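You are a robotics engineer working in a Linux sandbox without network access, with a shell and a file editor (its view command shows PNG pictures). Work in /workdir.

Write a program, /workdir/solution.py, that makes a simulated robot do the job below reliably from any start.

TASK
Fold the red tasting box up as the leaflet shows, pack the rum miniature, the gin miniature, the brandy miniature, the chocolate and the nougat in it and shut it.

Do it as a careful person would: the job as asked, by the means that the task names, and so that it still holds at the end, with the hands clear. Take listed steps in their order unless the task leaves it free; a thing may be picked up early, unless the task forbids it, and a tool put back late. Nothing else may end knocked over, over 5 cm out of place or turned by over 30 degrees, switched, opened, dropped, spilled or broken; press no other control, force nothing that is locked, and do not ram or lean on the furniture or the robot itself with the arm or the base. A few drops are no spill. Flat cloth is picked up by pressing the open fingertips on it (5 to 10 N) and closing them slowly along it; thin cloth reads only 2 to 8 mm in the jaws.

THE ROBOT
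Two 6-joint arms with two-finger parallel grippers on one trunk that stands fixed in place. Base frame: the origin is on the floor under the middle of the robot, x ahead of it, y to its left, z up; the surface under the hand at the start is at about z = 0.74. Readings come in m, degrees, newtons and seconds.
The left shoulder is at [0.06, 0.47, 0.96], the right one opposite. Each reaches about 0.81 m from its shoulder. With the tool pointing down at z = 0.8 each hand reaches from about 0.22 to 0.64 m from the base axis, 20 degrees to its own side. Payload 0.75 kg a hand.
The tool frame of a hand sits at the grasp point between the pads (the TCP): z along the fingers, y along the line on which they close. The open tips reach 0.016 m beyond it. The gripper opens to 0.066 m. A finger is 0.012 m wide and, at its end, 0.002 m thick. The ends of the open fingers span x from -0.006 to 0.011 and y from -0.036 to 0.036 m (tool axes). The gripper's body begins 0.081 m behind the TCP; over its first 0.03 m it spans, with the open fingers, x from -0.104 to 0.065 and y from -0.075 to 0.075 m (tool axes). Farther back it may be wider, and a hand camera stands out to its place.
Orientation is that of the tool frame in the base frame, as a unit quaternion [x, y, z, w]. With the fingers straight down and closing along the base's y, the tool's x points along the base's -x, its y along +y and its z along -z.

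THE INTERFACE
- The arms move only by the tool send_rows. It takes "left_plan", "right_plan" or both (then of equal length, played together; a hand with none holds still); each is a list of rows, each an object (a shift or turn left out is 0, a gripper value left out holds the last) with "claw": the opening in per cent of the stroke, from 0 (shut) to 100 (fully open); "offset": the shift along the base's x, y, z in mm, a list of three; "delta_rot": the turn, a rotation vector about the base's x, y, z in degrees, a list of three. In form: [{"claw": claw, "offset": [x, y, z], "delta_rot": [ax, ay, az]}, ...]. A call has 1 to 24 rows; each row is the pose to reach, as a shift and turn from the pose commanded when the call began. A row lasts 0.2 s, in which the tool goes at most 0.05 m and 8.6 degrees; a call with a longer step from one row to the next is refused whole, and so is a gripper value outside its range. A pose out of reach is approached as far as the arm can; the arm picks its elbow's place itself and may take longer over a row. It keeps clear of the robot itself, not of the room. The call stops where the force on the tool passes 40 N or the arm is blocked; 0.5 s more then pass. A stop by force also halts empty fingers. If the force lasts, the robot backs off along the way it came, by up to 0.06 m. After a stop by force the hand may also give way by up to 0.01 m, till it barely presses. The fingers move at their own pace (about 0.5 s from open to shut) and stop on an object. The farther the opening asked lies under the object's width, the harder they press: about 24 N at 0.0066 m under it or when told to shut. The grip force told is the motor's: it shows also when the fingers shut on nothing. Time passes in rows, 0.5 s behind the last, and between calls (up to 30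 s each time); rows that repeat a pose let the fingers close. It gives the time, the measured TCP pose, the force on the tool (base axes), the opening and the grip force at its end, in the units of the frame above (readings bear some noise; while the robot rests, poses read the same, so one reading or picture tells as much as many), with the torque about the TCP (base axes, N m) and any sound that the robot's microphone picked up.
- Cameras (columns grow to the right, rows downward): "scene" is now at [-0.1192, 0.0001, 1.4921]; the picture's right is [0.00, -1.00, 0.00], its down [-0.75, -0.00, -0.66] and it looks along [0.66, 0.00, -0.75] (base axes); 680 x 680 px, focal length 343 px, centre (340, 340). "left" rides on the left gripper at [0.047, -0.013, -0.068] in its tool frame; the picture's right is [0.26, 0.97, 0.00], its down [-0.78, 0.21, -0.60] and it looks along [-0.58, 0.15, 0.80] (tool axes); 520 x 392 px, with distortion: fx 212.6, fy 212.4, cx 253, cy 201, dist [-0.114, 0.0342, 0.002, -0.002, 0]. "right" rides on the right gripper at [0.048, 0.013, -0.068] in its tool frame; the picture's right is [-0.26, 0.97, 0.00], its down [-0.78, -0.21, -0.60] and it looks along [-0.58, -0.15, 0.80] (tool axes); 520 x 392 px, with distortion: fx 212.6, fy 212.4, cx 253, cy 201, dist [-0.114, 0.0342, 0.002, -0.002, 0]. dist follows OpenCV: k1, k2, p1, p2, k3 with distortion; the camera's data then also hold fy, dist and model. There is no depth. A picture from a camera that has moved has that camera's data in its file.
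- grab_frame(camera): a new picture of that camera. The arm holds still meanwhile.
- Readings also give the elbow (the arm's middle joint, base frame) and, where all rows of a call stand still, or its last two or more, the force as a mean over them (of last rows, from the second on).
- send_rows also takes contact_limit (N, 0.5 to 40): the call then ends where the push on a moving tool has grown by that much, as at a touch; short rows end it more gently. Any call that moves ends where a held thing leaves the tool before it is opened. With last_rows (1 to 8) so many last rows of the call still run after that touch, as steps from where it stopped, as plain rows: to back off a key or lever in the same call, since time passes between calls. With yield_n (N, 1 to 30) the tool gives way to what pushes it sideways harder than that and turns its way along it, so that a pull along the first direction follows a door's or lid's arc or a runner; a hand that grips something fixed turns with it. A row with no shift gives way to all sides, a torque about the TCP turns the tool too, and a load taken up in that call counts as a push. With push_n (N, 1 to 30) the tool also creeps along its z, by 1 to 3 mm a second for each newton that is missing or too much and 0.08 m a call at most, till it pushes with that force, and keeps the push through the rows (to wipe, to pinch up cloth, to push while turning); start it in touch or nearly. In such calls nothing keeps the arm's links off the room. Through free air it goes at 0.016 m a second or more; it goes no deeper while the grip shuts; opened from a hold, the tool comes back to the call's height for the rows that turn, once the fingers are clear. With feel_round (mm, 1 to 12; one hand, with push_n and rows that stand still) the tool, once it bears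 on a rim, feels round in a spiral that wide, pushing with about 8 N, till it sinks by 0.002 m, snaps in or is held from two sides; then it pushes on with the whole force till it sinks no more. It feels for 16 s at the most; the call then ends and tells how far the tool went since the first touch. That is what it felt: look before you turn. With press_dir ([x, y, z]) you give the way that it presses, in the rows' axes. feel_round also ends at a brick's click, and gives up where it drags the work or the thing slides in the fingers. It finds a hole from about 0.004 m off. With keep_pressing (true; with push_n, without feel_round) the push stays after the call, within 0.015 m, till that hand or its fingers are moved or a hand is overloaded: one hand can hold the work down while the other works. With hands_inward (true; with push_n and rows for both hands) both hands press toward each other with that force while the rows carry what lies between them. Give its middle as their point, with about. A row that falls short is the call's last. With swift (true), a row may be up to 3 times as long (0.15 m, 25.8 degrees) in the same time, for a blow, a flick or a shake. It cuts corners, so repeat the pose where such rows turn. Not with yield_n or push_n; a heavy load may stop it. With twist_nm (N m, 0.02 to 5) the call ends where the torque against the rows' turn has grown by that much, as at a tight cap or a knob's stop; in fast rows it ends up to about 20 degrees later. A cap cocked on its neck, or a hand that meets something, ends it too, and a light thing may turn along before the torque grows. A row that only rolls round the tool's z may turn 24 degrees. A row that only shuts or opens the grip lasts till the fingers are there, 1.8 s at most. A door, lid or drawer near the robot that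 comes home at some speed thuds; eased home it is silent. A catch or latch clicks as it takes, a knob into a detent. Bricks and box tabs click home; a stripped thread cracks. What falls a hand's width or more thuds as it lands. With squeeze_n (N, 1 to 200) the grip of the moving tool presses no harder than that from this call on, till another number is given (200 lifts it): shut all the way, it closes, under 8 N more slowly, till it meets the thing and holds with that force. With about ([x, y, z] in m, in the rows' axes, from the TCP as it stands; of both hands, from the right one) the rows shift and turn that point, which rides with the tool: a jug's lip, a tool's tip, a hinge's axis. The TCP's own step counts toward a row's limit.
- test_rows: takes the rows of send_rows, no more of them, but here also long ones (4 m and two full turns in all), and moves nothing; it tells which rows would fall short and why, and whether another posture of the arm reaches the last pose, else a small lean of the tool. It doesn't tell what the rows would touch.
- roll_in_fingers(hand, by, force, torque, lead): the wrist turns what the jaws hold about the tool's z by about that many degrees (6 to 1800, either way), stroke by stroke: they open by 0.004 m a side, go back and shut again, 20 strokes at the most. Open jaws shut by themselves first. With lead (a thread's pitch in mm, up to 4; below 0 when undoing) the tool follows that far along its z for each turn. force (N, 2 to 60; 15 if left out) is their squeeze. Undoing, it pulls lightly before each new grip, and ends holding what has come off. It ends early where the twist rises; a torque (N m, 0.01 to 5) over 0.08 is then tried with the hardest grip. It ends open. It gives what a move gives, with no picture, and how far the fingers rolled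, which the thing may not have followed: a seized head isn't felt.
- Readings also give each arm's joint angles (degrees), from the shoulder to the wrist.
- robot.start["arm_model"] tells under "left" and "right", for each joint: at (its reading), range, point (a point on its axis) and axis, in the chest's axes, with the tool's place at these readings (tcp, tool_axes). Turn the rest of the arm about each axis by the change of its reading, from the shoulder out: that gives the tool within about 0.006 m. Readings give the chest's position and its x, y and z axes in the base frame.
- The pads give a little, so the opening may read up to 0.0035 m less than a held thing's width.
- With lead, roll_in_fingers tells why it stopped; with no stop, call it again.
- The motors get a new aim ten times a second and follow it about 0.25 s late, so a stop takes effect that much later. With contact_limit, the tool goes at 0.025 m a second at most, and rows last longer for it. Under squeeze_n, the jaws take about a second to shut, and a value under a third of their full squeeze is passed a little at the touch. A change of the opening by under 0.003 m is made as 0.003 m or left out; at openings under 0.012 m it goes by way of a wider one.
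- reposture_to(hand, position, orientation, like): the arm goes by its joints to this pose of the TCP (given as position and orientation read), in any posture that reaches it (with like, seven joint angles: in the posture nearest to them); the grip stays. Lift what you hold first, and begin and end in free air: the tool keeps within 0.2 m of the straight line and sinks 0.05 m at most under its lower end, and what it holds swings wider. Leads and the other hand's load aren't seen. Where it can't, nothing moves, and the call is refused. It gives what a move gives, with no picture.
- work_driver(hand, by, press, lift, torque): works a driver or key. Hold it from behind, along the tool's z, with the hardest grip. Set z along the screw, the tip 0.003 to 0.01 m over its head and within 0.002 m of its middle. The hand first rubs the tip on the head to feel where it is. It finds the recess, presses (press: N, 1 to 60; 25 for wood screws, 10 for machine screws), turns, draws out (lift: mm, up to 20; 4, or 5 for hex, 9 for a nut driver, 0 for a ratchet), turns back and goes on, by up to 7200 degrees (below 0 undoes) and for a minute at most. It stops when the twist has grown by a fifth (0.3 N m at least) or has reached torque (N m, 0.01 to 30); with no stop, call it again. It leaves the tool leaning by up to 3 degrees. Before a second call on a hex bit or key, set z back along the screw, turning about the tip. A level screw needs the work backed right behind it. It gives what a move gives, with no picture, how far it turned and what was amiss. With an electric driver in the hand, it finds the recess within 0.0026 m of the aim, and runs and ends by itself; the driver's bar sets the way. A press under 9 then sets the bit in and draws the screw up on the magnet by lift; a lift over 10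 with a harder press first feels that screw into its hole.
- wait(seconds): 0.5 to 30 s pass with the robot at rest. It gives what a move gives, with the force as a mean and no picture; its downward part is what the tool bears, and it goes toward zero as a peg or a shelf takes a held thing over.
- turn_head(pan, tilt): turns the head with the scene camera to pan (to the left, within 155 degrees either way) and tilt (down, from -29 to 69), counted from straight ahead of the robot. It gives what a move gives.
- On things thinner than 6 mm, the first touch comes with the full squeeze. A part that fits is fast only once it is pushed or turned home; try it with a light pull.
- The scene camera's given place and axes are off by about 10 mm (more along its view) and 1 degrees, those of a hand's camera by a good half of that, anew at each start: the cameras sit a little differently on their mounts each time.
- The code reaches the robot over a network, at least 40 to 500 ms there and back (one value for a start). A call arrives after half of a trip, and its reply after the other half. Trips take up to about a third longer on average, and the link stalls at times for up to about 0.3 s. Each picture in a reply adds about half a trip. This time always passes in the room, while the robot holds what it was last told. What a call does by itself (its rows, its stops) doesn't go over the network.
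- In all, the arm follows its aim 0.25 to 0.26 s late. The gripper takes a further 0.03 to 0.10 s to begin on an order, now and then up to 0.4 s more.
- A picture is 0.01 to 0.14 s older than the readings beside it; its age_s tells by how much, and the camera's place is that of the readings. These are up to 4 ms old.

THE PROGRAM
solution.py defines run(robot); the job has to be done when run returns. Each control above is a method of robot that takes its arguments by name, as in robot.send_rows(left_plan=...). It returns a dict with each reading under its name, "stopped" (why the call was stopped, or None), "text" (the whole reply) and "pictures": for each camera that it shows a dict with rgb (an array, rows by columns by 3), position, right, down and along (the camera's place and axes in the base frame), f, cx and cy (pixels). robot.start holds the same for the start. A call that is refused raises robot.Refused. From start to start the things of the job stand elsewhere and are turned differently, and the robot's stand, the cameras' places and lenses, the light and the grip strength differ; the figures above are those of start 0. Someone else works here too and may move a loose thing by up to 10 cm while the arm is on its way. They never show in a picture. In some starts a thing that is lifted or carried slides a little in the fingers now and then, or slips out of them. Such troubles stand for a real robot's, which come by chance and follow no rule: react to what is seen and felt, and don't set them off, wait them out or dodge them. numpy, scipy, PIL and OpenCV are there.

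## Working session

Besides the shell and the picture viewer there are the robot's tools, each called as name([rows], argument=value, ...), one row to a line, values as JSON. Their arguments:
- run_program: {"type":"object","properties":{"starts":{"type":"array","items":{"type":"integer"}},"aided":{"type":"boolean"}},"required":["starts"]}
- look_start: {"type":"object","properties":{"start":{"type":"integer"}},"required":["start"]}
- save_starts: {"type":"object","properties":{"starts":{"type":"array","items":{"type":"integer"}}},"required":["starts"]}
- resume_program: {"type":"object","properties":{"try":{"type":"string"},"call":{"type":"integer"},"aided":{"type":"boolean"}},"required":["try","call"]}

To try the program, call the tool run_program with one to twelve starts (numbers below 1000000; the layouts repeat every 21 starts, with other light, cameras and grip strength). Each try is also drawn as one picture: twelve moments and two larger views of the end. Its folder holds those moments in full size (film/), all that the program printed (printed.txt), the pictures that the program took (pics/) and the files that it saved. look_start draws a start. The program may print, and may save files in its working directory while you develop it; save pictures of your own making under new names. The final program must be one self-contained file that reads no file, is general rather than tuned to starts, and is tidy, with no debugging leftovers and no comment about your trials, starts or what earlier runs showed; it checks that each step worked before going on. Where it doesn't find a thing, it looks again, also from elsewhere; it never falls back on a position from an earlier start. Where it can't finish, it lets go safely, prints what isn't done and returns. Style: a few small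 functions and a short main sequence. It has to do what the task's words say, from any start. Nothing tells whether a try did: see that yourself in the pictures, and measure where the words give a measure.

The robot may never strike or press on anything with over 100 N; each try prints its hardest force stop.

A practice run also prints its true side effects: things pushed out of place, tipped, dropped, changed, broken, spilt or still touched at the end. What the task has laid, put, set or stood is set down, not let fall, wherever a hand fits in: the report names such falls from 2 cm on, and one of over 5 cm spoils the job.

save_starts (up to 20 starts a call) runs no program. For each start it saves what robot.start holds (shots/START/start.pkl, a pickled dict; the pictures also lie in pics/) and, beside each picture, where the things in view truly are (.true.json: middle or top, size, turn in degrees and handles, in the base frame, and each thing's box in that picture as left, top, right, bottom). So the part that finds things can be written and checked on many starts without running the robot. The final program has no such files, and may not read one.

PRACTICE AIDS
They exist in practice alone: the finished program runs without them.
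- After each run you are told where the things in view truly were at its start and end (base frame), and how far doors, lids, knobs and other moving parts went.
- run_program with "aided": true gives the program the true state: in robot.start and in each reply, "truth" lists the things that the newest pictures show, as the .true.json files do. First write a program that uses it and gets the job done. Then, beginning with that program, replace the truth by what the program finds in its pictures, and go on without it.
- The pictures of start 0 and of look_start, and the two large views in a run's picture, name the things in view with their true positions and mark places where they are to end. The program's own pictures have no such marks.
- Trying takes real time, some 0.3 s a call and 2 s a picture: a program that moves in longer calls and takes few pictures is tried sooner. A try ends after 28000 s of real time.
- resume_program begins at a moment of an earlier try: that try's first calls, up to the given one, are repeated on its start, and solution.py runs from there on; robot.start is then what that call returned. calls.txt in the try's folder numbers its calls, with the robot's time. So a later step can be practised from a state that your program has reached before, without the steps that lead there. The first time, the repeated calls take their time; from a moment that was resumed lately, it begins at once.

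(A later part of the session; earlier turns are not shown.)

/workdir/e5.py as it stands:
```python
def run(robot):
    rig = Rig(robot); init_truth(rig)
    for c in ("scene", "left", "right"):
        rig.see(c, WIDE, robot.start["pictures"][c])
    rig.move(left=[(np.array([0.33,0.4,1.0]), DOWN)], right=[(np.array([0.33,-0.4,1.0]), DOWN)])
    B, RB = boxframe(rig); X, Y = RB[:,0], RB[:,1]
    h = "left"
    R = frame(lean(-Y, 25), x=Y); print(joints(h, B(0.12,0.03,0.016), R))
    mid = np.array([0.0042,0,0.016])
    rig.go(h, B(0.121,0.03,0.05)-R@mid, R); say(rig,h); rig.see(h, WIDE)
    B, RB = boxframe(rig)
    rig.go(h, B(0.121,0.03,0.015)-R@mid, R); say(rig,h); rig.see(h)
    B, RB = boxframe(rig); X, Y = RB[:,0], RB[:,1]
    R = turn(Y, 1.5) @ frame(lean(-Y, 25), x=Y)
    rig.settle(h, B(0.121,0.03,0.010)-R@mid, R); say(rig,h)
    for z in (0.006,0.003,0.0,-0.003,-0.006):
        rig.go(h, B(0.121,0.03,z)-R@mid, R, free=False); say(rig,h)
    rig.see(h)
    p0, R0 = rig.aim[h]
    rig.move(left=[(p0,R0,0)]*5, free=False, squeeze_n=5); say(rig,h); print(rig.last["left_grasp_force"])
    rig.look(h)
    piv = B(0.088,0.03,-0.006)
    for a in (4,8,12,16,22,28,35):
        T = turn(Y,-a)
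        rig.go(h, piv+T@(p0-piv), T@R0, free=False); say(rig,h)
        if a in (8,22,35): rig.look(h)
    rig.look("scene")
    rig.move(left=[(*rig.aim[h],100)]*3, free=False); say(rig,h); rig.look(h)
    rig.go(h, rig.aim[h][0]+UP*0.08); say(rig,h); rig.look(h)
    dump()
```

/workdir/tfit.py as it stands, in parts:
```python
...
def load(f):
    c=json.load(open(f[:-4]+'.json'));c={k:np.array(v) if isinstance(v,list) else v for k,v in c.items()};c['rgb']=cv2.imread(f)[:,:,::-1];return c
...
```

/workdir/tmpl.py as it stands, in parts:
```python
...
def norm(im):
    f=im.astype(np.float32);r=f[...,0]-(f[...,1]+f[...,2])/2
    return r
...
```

run_program(starts=[19], aided=true)

```text
start 19: the program crashed; ended at 4 s after 1 calls; force stops 0; side effects: none; picture: runs/010_start19/film.png
truly, at the start (base frame, m): red tasting box middle [0.399, -0.024, 0.741], turned -4.0 degrees; rum miniature middle [0.287, -0.279, 0.75], turned 180.0 degrees; red tasting box inside top [0.399, -0.022, 0.743], turned -4.0 degrees; gin miniature middle [0.404, -0.297, 0.75], turned -104.0 degrees; brandy miniature middle [0.397, -0.482, 0.75], turned -76.0 degrees; chocolate middle [0.364, 0.359, 0.749], turned -86.0 degrees; nougat middle [0.636, 0.298, 0.749], turned -16.0 degrees; red tasting box inner wall middle [0.386, -0.178, 0.741], turned to 0.0 degrees (shut 90.0, open 0.0); red tasting box wall top middle [0.389, -0.152, 0.741], turned to -0.0 degrees (shut 90.0, open 0.0); red tasting box front wall middle [0.391, -0.124, 0.741], turned to -0.0 degrees (shut 90.0, open 0.0); red tasting box left front ear middle [0.265, -0.116, 0.741], turned to -0.0 degrees (shut 90.0, open 0.0); red tasting box right front ear middle [0.516, -0.136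, 0.741], turned to -0.0 degrees (shut 90.0, open 0.0); red tasting box left back ear middle [0.281, 0.086, 0.741], turned to 0.0 degrees (shut 90.0, open 0.0); red tasting box left lid wing middle [0.299, 0.184, 0.741], turned to 0.0 degrees (shut 90.0, open 0.0); red tasting box back wall middle [0.406, 0.077, 0.741], turned to -0.0 degrees (shut 90.0, open 0.0); red tasting box lid middle [0.414, 0.172, 0.741], turned to 0.0 degrees (shut 90.0, open 0.0)
truly, at the end (base frame, m): red tasting box middle [0.399, -0.024, 0.741], turned -4.0 degrees; rum miniature middle [0.287, -0.279, 0.75], turned 180.0 degrees; red tasting box inside top [0.399, -0.022, 0.743], turned -4.0 degrees; gin miniature middle [0.404, -0.297, 0.75], turned -104.0 degrees; brandy miniature middle [0.397, -0.482, 0.75], turned -76.0 degrees; chocolate middle [0.364, 0.359, 0.749], turned -86.0 degrees; nougat middle [0.636, 0.298, 0.749], turned -16.0 degrees; red tasting box lid flap middle [0.421, 0.263, 0.741], turned to 0.0 degrees (shut 90.0, open 0.0); red tasting box left lid wing middle [0.299, 0.184, 0.741], turned to 0.0 degrees (shut 90.0, open 0.0); red tasting box inner wall middle [0.386, -0.178, 0.741], turned to 0.0 degrees (shut 90.0, open 0.0); red tasting box lid middle [0.414, 0.172, 0.741], turned to 0.0 degrees (shut 90.0, open 0.0); red tasting box wall top middle [0.389, -0.152, 0.741], turned to -0.0 degrees (shut 90.0, open 0.0); red tasting box front wall middle [0.391, -0.124, 0.741], turned to -0.0 degrees (shut 90.0, open 0.0); red tasting box left front ear middle [0.265, -0.116, 0.741], turned to -0.0 degrees (shut 90.0, open 0.0); red tasting box right lid wing middle [0.529, 0.166, 0.741], turned to 0.0 degrees (shut 90.0, open 0.0); red tasting box left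 back ear middle [0.281, 0.086, 0.741], turned to 0.0 degrees (shut 90.0, open 0.0)
truly, parts that move: red tasting box inner wall turns from 90 (shut) to 0 (open) degrees: 0 at the start, 0 to 0 on the way, 0 at the end; red tasting box wall top turns from 90 (shut) to 0 (open) degrees: -0 at the start, -0 to -0 on the way, -0 at the end; red tasting box front wall turns from 90 (shut) to 0 (open) degrees: -0 at the start, -0 to -0 on the way, -0 at the end; red tasting box left front ear turns from 90 (shut) to 0 (open) degrees: -0 at the start, -0 to -0 on the way, -0 at the end; red tasting box right front ear turns from 90 (shut) to 0 (open) degrees: -0 at the start, -0 to -0 on the way, -0 at the end; red tasting box left back ear turns from 90 (shut) to 0 (open) degrees: 0 at the start, 0 to 0 on the way, 0 at the end; red tasting box left lid wing turns from 90 (shut) to 0 (open) degrees: 0 at the start, 0 to 0 on the way, 0 at the end; red tasting box back wall turns from 90 (shut) to 0 (open) degrees: -0 at the start, -0 to -0 on the way, -0 at the end
see1 scene n=363 box=[ 0.4008 -0.0182 -4.3795]  | true  | [0.399, -0.024, 0.741] -4 0
see2 left n=240 box=[ 0.3999 -0.0194 -4.4655]  | true  | [0.399, -0.024, 0.741] -4 0
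see3 right n=93 box=[ 0.3978 -0.0213 -4.721 ]  | true  | [0.399, -0.024, 0.741] -4 0
None
Traceback (most recent call last):
  File "solution.py", line 485, in run
    rig.go(h, B(0.121,0.03,0.05)-R@mid, R); say(rig,h); rig.see(h, WIDE)
    ~~~~~~^^^^^^^^^^^^^^^^^^^^^^^^^^^^^^^^
  File "solution.py", line 408, in go
    return self.move(**{h: [(np.array(p), R) if claw is None else (np.array(p), R, claw)]}, **options)
           ~~~~~~~~~^^^^^^^^^^^^^^^^^^^^^^^^^^^^^^^^^^^^^^^^^^^^^^^^^^^^^^^^^^^^^^^^^^^^^^^^^^^^^^^^^^
  File "solution.py", line 386, in move
    plans = {h: self.rows(h, path, step, swing, free) for h, path in zip(HANDS, (left, right)) if path}
                ~~~~~~~~~^^^^^^^^^^^^^^^^^^^^^^^^^^^^
  File "solution.py", line 375, in rows
    q = self.motor_angles(h, p0 + t * (p - p0), Rot.from_rotvec(np.radians(t * rv)).as_matrix() @ R0, q0)
  File "solution.py", line 363, in motor_angles
    raise Failed(f"the {h} hand can't reach {np.round(p, 3)}")
<run_path>.Failed: the left hand can't reach [0.521 0.002 0.806]
```

```bash
cd /workdir; head -12 runs/010*/printed.txt | cut -c1-200; python3 sheet.py 10 3 1 -9:
```

```text
see1 scene n=363 box=[ 0.4008 -0.0182 -4.3795]  | true  | [0.399, -0.024, 0.741] -4 0
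see2 left n=240 box=[ 0.3999 -0.0194 -4.4655]  | true  | [0.399, -0.024, 0.741] -4 0
see3 right n=93 box=[ 0.3978 -0.0213 -4.721 ]  | true  | [0.399, -0.024, 0.741] -4 0
None
Traceback (most recent call last):
  File "solution.py", line 485, in run
    rig.go(h, B(0.121,0.03,0.05)-R@mid, R); say(rig,h); rig.see(h, WIDE)
    ~~~~~~^^^^^^^^^^^^^^^^^^^^^^^^^^^^^^^^
```

View /workdir/v/a.png

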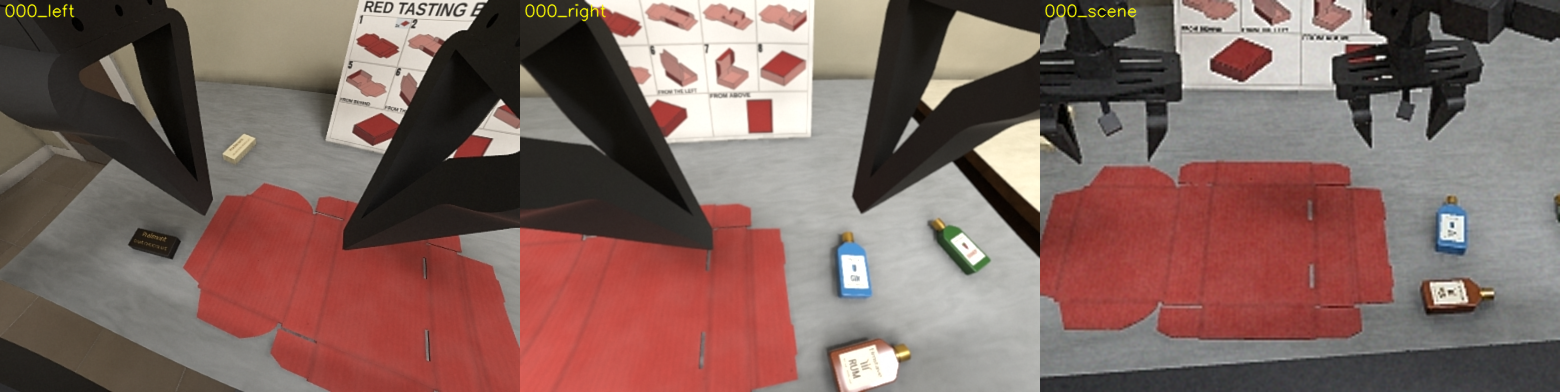

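```bash
cd /workdir; cat > dry.py <<'EOF'
"""kinematic dry run of solution.py: dry.py START"""
import sys,pickle,json,runpy,numpy as np,os
from scipy.spatial.transform import Rotation as Rot
G=runpy.run_path('solution.py');s=int(sys.argv[1])
class Mock:
    class Refused(Exception): pass
    def __init__(m):
        m.start=pickle.load(open(f'shots/{s}/start.pkl','rb'))
        m.start['truth']=json.load(open(f'shots/{s}/pics/000_scene.true.json'))['things'];m.r=dict(m.start);m.n=0;m.worst={}
    def send_rows(m,left_plan=None,right_plan=None,**k):
        m.n+=1
        for h,pl in (('left',left_plan),('right',right_plan)):
            if not pl: continue
            p0=np.array(m.r[h+'_position']);R0=Rot.from_quat(m.r[h+'_orientation']);pp,pR=p0,R0;q=np.delete(m.r[h+'_joint angles'],2)
            for w in pl:
                p=p0+np.array(w['offset'])/1000;R=Rot.from_rotvec(np.radians(w['delta_rot']))*R0
                assert np.linalg.norm(p-pp)<0.05 and np.degrees((R*pR.inv()).magnitude())<8.6,('step',m.n);pp,pR=p,R
                qn=G['joints'](h,p,R.as_matrix(),q);L=G['LIMITS']
                if (qn<L[:,0]).any() or (qn>L[:,1]).any() or abs(qn-q).max()>30 or qn[2]<22: print('!! call',m.n,h,np.round(qn),np.round(abs(qn-q).max()))
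                q=qn
                if 'claw' in w: m.r[h+'_grip_width']=w['claw']*0.00066
            m.r[h+'_position']=p.tolist();m.r[h+'_orientation']=R.as_quat().tolist();m.r[h+'_joint angles']=np.insert(q,2,0).tolist()
        return dict(m.r,text='',stopped=None)
    def grab_frame(m,camera): return dict(text='',stopped=None,pictures=m.start['pictures'])
    def wait(m,seconds): return dict(m.r,text='',stopped=None)
    def turn_head(m,**k): return dict(m.r,text='',stopped=None)
G['Rig'].see=lambda *a,**k:100
G['run'].__globals__['say']=lambda *a,**k:None
os.makedirs('/tmp/dry',exist_ok=True);m=Mock();os.chdir('/tmp/dry');G['run'](m);print('dry ok',m.n,'calls')
EOF
sed -i 's/h = "left"/h = "right"/; s/lean(-Y, 25), x=Y/lean(Y, 25), x=-Y/g; s/0.121,0.03/0.121,-0.04/g; s/0.12,0.03/0.12,-0.04/; s/0.088,0.03/0.088,-0.04/; s/rig.move(left=\[(p0/rig.move(right=[(p0/; s/rig.move(left=\[(\*rig/rig.move(right=[(*rig/; s/left_grasp/right_grasp/' e5.py; ./mk e5.py; python3 dry.py 19
```

```text
[ 34.8546  56.3668  61.3135  25.8454  49.0198 -65.9904]
0.0
!! call 21 right [ 44.  43.  92. -52.   6.  -0.] 37.0
dry ok 23 calls
```

run_program(starts=[19], aided=true)

```text
start 19: the program ran to its end; ended at 35 s after 32 calls; force stops 0; side effects: none; picture: runs/011_start19/film.png
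truly, at the start (base frame, m): red tasting box middle [0.399, -0.024, 0.741], turned -4.0 degrees; rum miniature middle [0.287, -0.279, 0.75], turned 180.0 degrees; red tasting box inside top [0.399, -0.022, 0.743], turned -4.0 degrees; gin miniature middle [0.404, -0.297, 0.75], turned -104.0 degrees; brandy miniature middle [0.397, -0.482, 0.75], turned -76.0 degrees; chocolate middle [0.364, 0.359, 0.749], turned -86.0 degrees; nougat middle [0.636, 0.298, 0.749], turned -16.0 degrees; red tasting box inner wall middle [0.386, -0.178, 0.741], turned to 0.0 degrees (shut 90.0, open 0.0); red tasting box wall top middle [0.389, -0.152, 0.741], turned to -0.0 degrees (shut 90.0, open 0.0); red tasting box front wall middle [0.391, -0.124, 0.741], turned to -0.0 degrees (shut 90.0, open 0.0); red tasting box left front ear middle [0.265, -0.116, 0.741], turned to -0.0 degrees (shut 90.0, open 0.0); red tasting box right front ear middle [0.516, -0.136, 0.741], turned to -0.0 degrees (shut 90.0, open 0.0); red tasting box left back ear middle [0.281, 0.086, 0.741], turned to 0.0 degrees (shut 90.0, open 0.0); red tasting box left lid wing middle [0.299, 0.184, 0.741], turned to 0.0 degrees (shut 90.0, open 0.0); red tasting box back wall middle [0.406, 0.077, 0.741], turned to -0.0 degrees (shut 90.0, open 0.0); red tasting box lid middle [0.414, 0.172, 0.741], turned to 0.0 degrees (shut 90.0, open 0.0)
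truly, at the end (base frame, m): red tasting box middle [0.403, -0.022, 0.742], turned -4.0 degrees; rum miniature middle [0.287, -0.279, 0.75], turned 180.0 degrees; red tasting box inside top [0.403, -0.02, 0.743], turned -4.0 degrees; gin miniature middle [0.404, -0.297, 0.75], turned -104.0 degrees; brandy miniature middle [0.397, -0.482, 0.75], turned -76.0 degrees; chocolate middle [0.364, 0.359, 0.749], turned -86.0 degrees; nougat middle [0.636, 0.298, 0.749], turned -16.0 degrees; red tasting box right side middle [0.529, -0.03, 0.742], turned to 0.0 degrees (shut 90.0, open 0.0); red tasting box right front ear middle [0.522, -0.132, 0.742], turned to 0.0 degrees (shut 90.0, open 0.0); red tasting box front wall middle [0.397, -0.122, 0.742], turned to 0.0 degrees (shut 90.0, open 0.0); red tasting box wall top middle [0.395, -0.15, 0.742], turned to -0.0 degrees (shut 90.0, open 0.0); red tasting box right back ear middle [0.535, 0.07, 0.742], turned to 0.0 degrees (shut 90.0, open 0.0); red tasting box inner wall middle [0.394, -0.176, 0.742], turned to -0.0 degrees (shut 90.0, open 0.0); red tasting box back wall middle [0.41, 0.079, 0.742], turned to -0.0 degrees (shut 90.0, open 0.0); red tasting box left side middle [0.278, -0.014, 0.742], turned to 0.0 degrees (shut 90.0, open 0.0); red tasting box left front ear middle [0.272, -0.116, 0.742], turned to 0.0 degrees (shut 90.0, open 0.0)
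truly, parts that move: red tasting box inner wall turns from 90 (shut) to 0 (open) degrees: 0 at the start, 0 to 0 on the way, -0 at the end; red tasting box wall top turns from 90 (shut) to 0 (open) degrees: -0 at the start, -0 to -0 on the way, -0 at the end; red tasting box front wall turns from 90 (shut) to 0 (open) degrees: -0 at the start, -0 to -0 on the way, 0 at the end; red tasting box left front ear turns from 90 (shut) to 0 (open) degrees: -0 at the start, -0 to -0 on the way, 0 at the end; red tasting box right front ear turns from 90 (shut) to 0 (open) degrees: -0 at the start, -0 to -0 on the way, 0 at the end; red tasting box left back ear turns from 90 (shut) to 0 (open) degrees: 0 at the start, 0 to 0 on the way, 0 at the end; red tasting box left lid wing turns from 90 (shut) to 0 (open) degrees: 0 at the start, 0 to 0 on the way, 0 at the end; red tasting box back wall turns from 90 (shut) to 0 (open) degrees: -0 at the start, -0 to -0 on the way, -0 at the end
93 box=[ 0.3978 -0.0213 -4.721 ]  | true  | [0.399, -0.024, 0.741] -4 0
[ 35.1408  56.0338  62.0009  25.7465  48.3131 -65.128 ]
 r p=[117.1 -46.7  59.8] e=[-3.9 -3.8 -6.5] r=[0.2 1.9 0.2] F=[-5.3 -4.1  1.2] w=66.0  | [0.399, -0.024, 0.741] -4 0
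see4 right n=157 box=[ 0.3975 -0.0242 -4.8167]  | true  | [0.399, -0.024, 0.741] -4 0
 r p=[118.7 -44.6  29. ] e=[-2.3 -1.7 -2.3] r=[0.  0.8 0.3] F=[0.9 0.8 0.7] w=66.0  | [0.399, -0.024, 0.741] -4 0
see5 right n=158 box=[ 0.3974 -0.0242 -4.8228]  | true  | [0.399, -0.024, 0.741] -4 0
 r p=[121.3 -43.6  25.5] e=[-0.1 -0.7 -0.8] r=[-0.1 -0.   0.2] F=[ 2.3  1.8 -2.5] w=66.0  | [0.399, -0.024, 0.741] -4 0
 r p=[122.7 -42.8  23.5] e=[1.3 0.2 1.2] r=[ 0.1 -0.4 -0.1] F=[-3.9 -3.4  0.7] w=66.0  | [0.399, -0.024, 0.741] -4 0
 r p=[123.1 -42.4  20.6] e=[1.7 0.5 1.3] r=[ 0.1 -0.4 -0.1] F=[-5.8 -3.9  3. ] w=66.0  | [0.399, -0.024, 0.742] -4 0
 r p=[124.2 -41.3  20.9] e=[2.8 1.7 4.6] r=[ 0.4 -0.6 -0.1] F=[-2.7 -2.2  3.9] w=66.0  | [0.399, -0.024, 0.742] -4 0
 r p=[124.3 -40.9  20.6] e=[2.9 2.  7.3] r=[ 0.5 -0.7 -0.2] F=[-5.7 -5.4  7.2] w=66.0  | [0.399, -0.023, 0.741] -4 0
 r p=[124.7 -40.4  20.4] e=[ 3.3  2.5 10.1] r=[ 0.7 -0.8 -0. ] F=[-5.9 -5.6  9.3] w=66.0  | [0.399, -0.023, 0.741] -4 0
see6 right n=151 box=[ 0.3975 -0.0242 -4.8115]  | true  | [0.399, -0.023, 0.741] -4 0
 r p=[125.2 -37.   20.7] e=[ 3.9  6.1 10.4] r=[ 1.1 -0.9 -0.1] F=[-1.  -1.1  6.1] w=56.1  | [0.403, -0.021, 0.741] -4 0
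3.8
 r p=[120.2 -38.4  22.7] e=[ 0.1  4.6 10.1] r=[ 0.6 -1.   0.6] F=[5.3 3.7 1.3] w=45.7  | [0.404, -0.022, 0.741] -4 0
 r p=[117.7 -38.2  23.1] e=[-1.1  4.8  8.4] r=[ 0.7 -0.3  0.9] F=[4.3 4.2 2. ] w=34.3  | [0.406, -0.023, 0.741] -3 0
 r p=[115.  -41.1  22.3] e=[-2.2  2.   5.4] r=[ 0.3 -0.2  0.8] F=[ 2.9  1.6 -2.2] w=5.7  | [0.411, -0.024, 0.742] -2 0
 r p=[114.8 -42.6  20.9] e=[-0.8  0.4  2.1] r=[0.4 0.4 0.4] F=[ 5.3  3.4 -4. ] w=0.0  | [0.411, -0.024, 0.742] -2 0
 r p=[110.3 -40.8  23.3] e=[-2.5  2.2  1.7] r=[0.4 0.5 1. ] F=[ 4.9  2.6 -3.2] w=0.0  | [0.411, -0.024, 0.742] -2 0
 r p=[106.  -39.4  26.6] e=[-3.8  3.7  2.5] r=[0.7 0.4 1.7] F=[ 4.7  3.5 -3. ] w=0.0  | [0.411, -0.024, 0.742] -2 0
 r p=[ 95.5 -38.1  26.2] e=[-10.4   5.   -0.3] r=[0.9 2.9 3. ] F=[ 4.4  3.5 -4.4] w=0.0  | [0.411, -0.024, 0.742] -2 0
 r p=[100.3 -37.2  36.2] e=[-5.6  5.9  9.7] r=[1.7 1.8 2.6] F=[2.2 2.7 0.2] w=65.7  | [0.404, -0.022, 0.742] -4 0
 r p=[103.1 -38.3 109.9] e=[-2.9  4.8  3.4] r=[0.6 0.5 1.9] F=[ 0.6 -0.5 -1.9] w=66.0  | [0.403, -0.022, 0.742] -4 0
```

```bash
cd /workdir; python3 sheet.py 11 3 1 -9:
```

```text
(no output)
```

View /workdir/v/a.png

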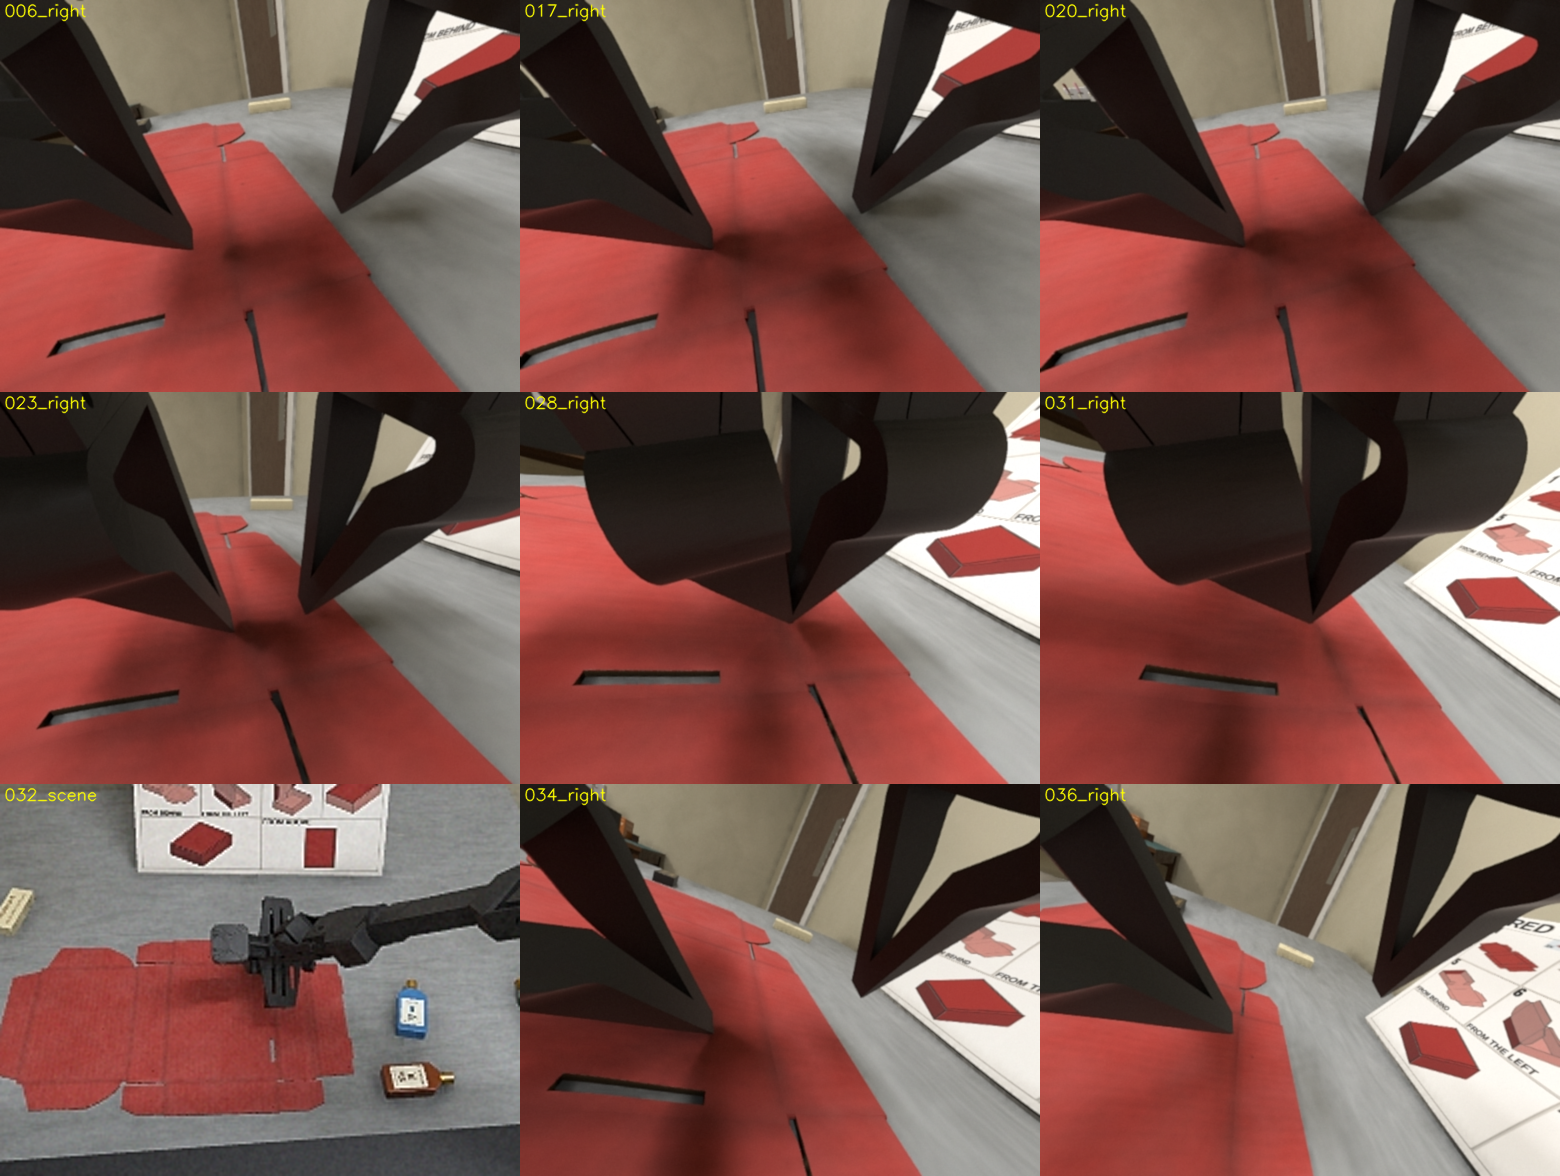

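```bash
cd /workdir && ls && wc -l *.py && cat lib.py
```

```text
__pycache__
an1.py
an2.py
an3.py
dev.py
dry.py
e1.py
e2.py
e3.py
e4.py
e5.py
err19.pkl
ffit.py
kin.py
lib.py
mk
pics
rig.py
runs
sheet.py
shots
solution.py
start0
tfit.py
tmpl.py
v
vis.py
    9 an1.py
   22 an2.py
   30 an3.py
   57 dev.py
   29 dry.py
   22 e1.py
   25 e2.py
   22 e3.py
   30 e4.py
   30 e5.py
   64 ffit.py
   16 kin.py
   80 lib.py
  150 rig.py
   25 sheet.py
  505 solution.py
   73 tfit.py
   36 tmpl.py
  188 vis.py
 1413 total
import numpy as np
import cv2
from scipy.ndimage import map_coordinates
from scipy.spatial.transform import Rotation as Rot

HANDS = ("left", "right")
SHOULDER = {"left": np.array([0.06, 0.47, 0.96]), "right": np.array([0.06, -0.47, 0.96])}
LIMITS = np.array([[-175, 175], [-104, 70], [2, 178], [-175, 175], [-105, 126], [-175, 175]], float)
UP = np.array([0.0, 0.0, 1.0])


def unit(v):
    v = np.asarray(v, float)
    return v / np.linalg.norm(v)


def turn(axis, degrees):
    return cv2.Rodrigues(unit(axis) * np.radians(degrees))[0]


def rotvec(R):
    return np.degrees(Rot.from_matrix(R).as_rotvec())


def frame(z, y=None, x=None):
    z = unit(z)
    if y is None:
        y = np.cross(z, x)
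    y = unit(np.asarray(y, float) - z * np.dot(y, z))
    return np.column_stack([np.cross(y, z), y, z])


def joints(hand, p, R, near=(0, 0, 0, 0, 60, 0)):
    """Joint angles for a tool pose, in the wrist posture nearest to near; None if the arm is too short."""
    w = p - 0.2 * R[:, 2] - SHOULDER[hand]
    upper, fore, skew = np.hypot(0.0595, 0.3), 0.3, np.arctan2(0.0595, 0.3)
    c = (w @ w - upper ** 2 - fore ** 2) / (2 * upper * fore)
    if abs(c) > 1:
        return None
    bend = np.arccos(c)
    lift = np.arctan2(np.hypot(w[0], w[1]), w[2]) - np.arctan2(fore * np.sin(bend), upper + fore * c) - skew
    pan, lift, elbow = np.degrees([np.arctan2(w[1], w[0]), lift, bend + skew])
    W = (turn(UP, pan) @ turn([0, 1, 0], lift + elbow)).T @ R
    m = -1 if hand == "left" else 1
    wrists = np.degrees([[m * np.arctan2(s * W[1, 2], s * W[0, 2]), s * np.arccos(np.clip(W[2, 2], -1, 1)),
                          m * np.arctan2(s * W[2, 1], -s * W[2, 0])] for s in (1, -1)])
    return np.r_[m * pan, lift, elbow, min(wrists, key=lambda v: np.abs(v - near[3:]).sum())]


def links(hand, q):
    """A point on each joint's axis, the axes, and the tool's pose, for joint angles q."""
    m = -1 if hand == "left" else 1
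    p, R, points, axes = SHOULDER[hand], np.eye(3), [], []
    for angle, axis, link in zip(q, ([0, 0, m], [0, 1, 0], [0, 1, 0], [0, 0, m], [0, 1, 0], [0, 0, m]),
                                 ([0, 0, 0], [0.0595, 0, 0.3], [0, 0, 0.2], [0, 0, 0.1], [0, 0, 0.1], [0, 0, 0.1])):
        points.append(p)
        axes.append(R @ axis)
        R = R @ turn(axis, angle)
        p = p + R @ link
    return np.array(points), np.array(axes), (p, R)


def joint_torques(hand, q, force, at):
    points, axes, _ = links(hand, q)
    return (np.cross(at - points, force) * axes).sum(1)


def droop(hand, q):
    """Degrees by which each joint sinks under the arm's own weight."""
    points, axes, (p, R) = links(hand, q)
    masses = ((1, 0.3 * points[1] + 0.7 * points[2], 0.8), (2, points[3], 0.85), (4, p - 0.11 * R[:, 2], 0.85))
    torque = sum((np.cross(c - points, -9.8 * m * UP) * axes).sum(1) * (np.arange(6) <= k) for k, c, m in masses)
    return torque * [0, 0.135, 0.16, 0.6, 0.2, 0]


def margin(hand, p, R):
    q = joints(hand, p, R)
    if q is None:
        return -99.0
    return min((q - LIMITS[:, 0]).min(), (LIMITS[:, 1] - q).min(), q[2] - 25)
```

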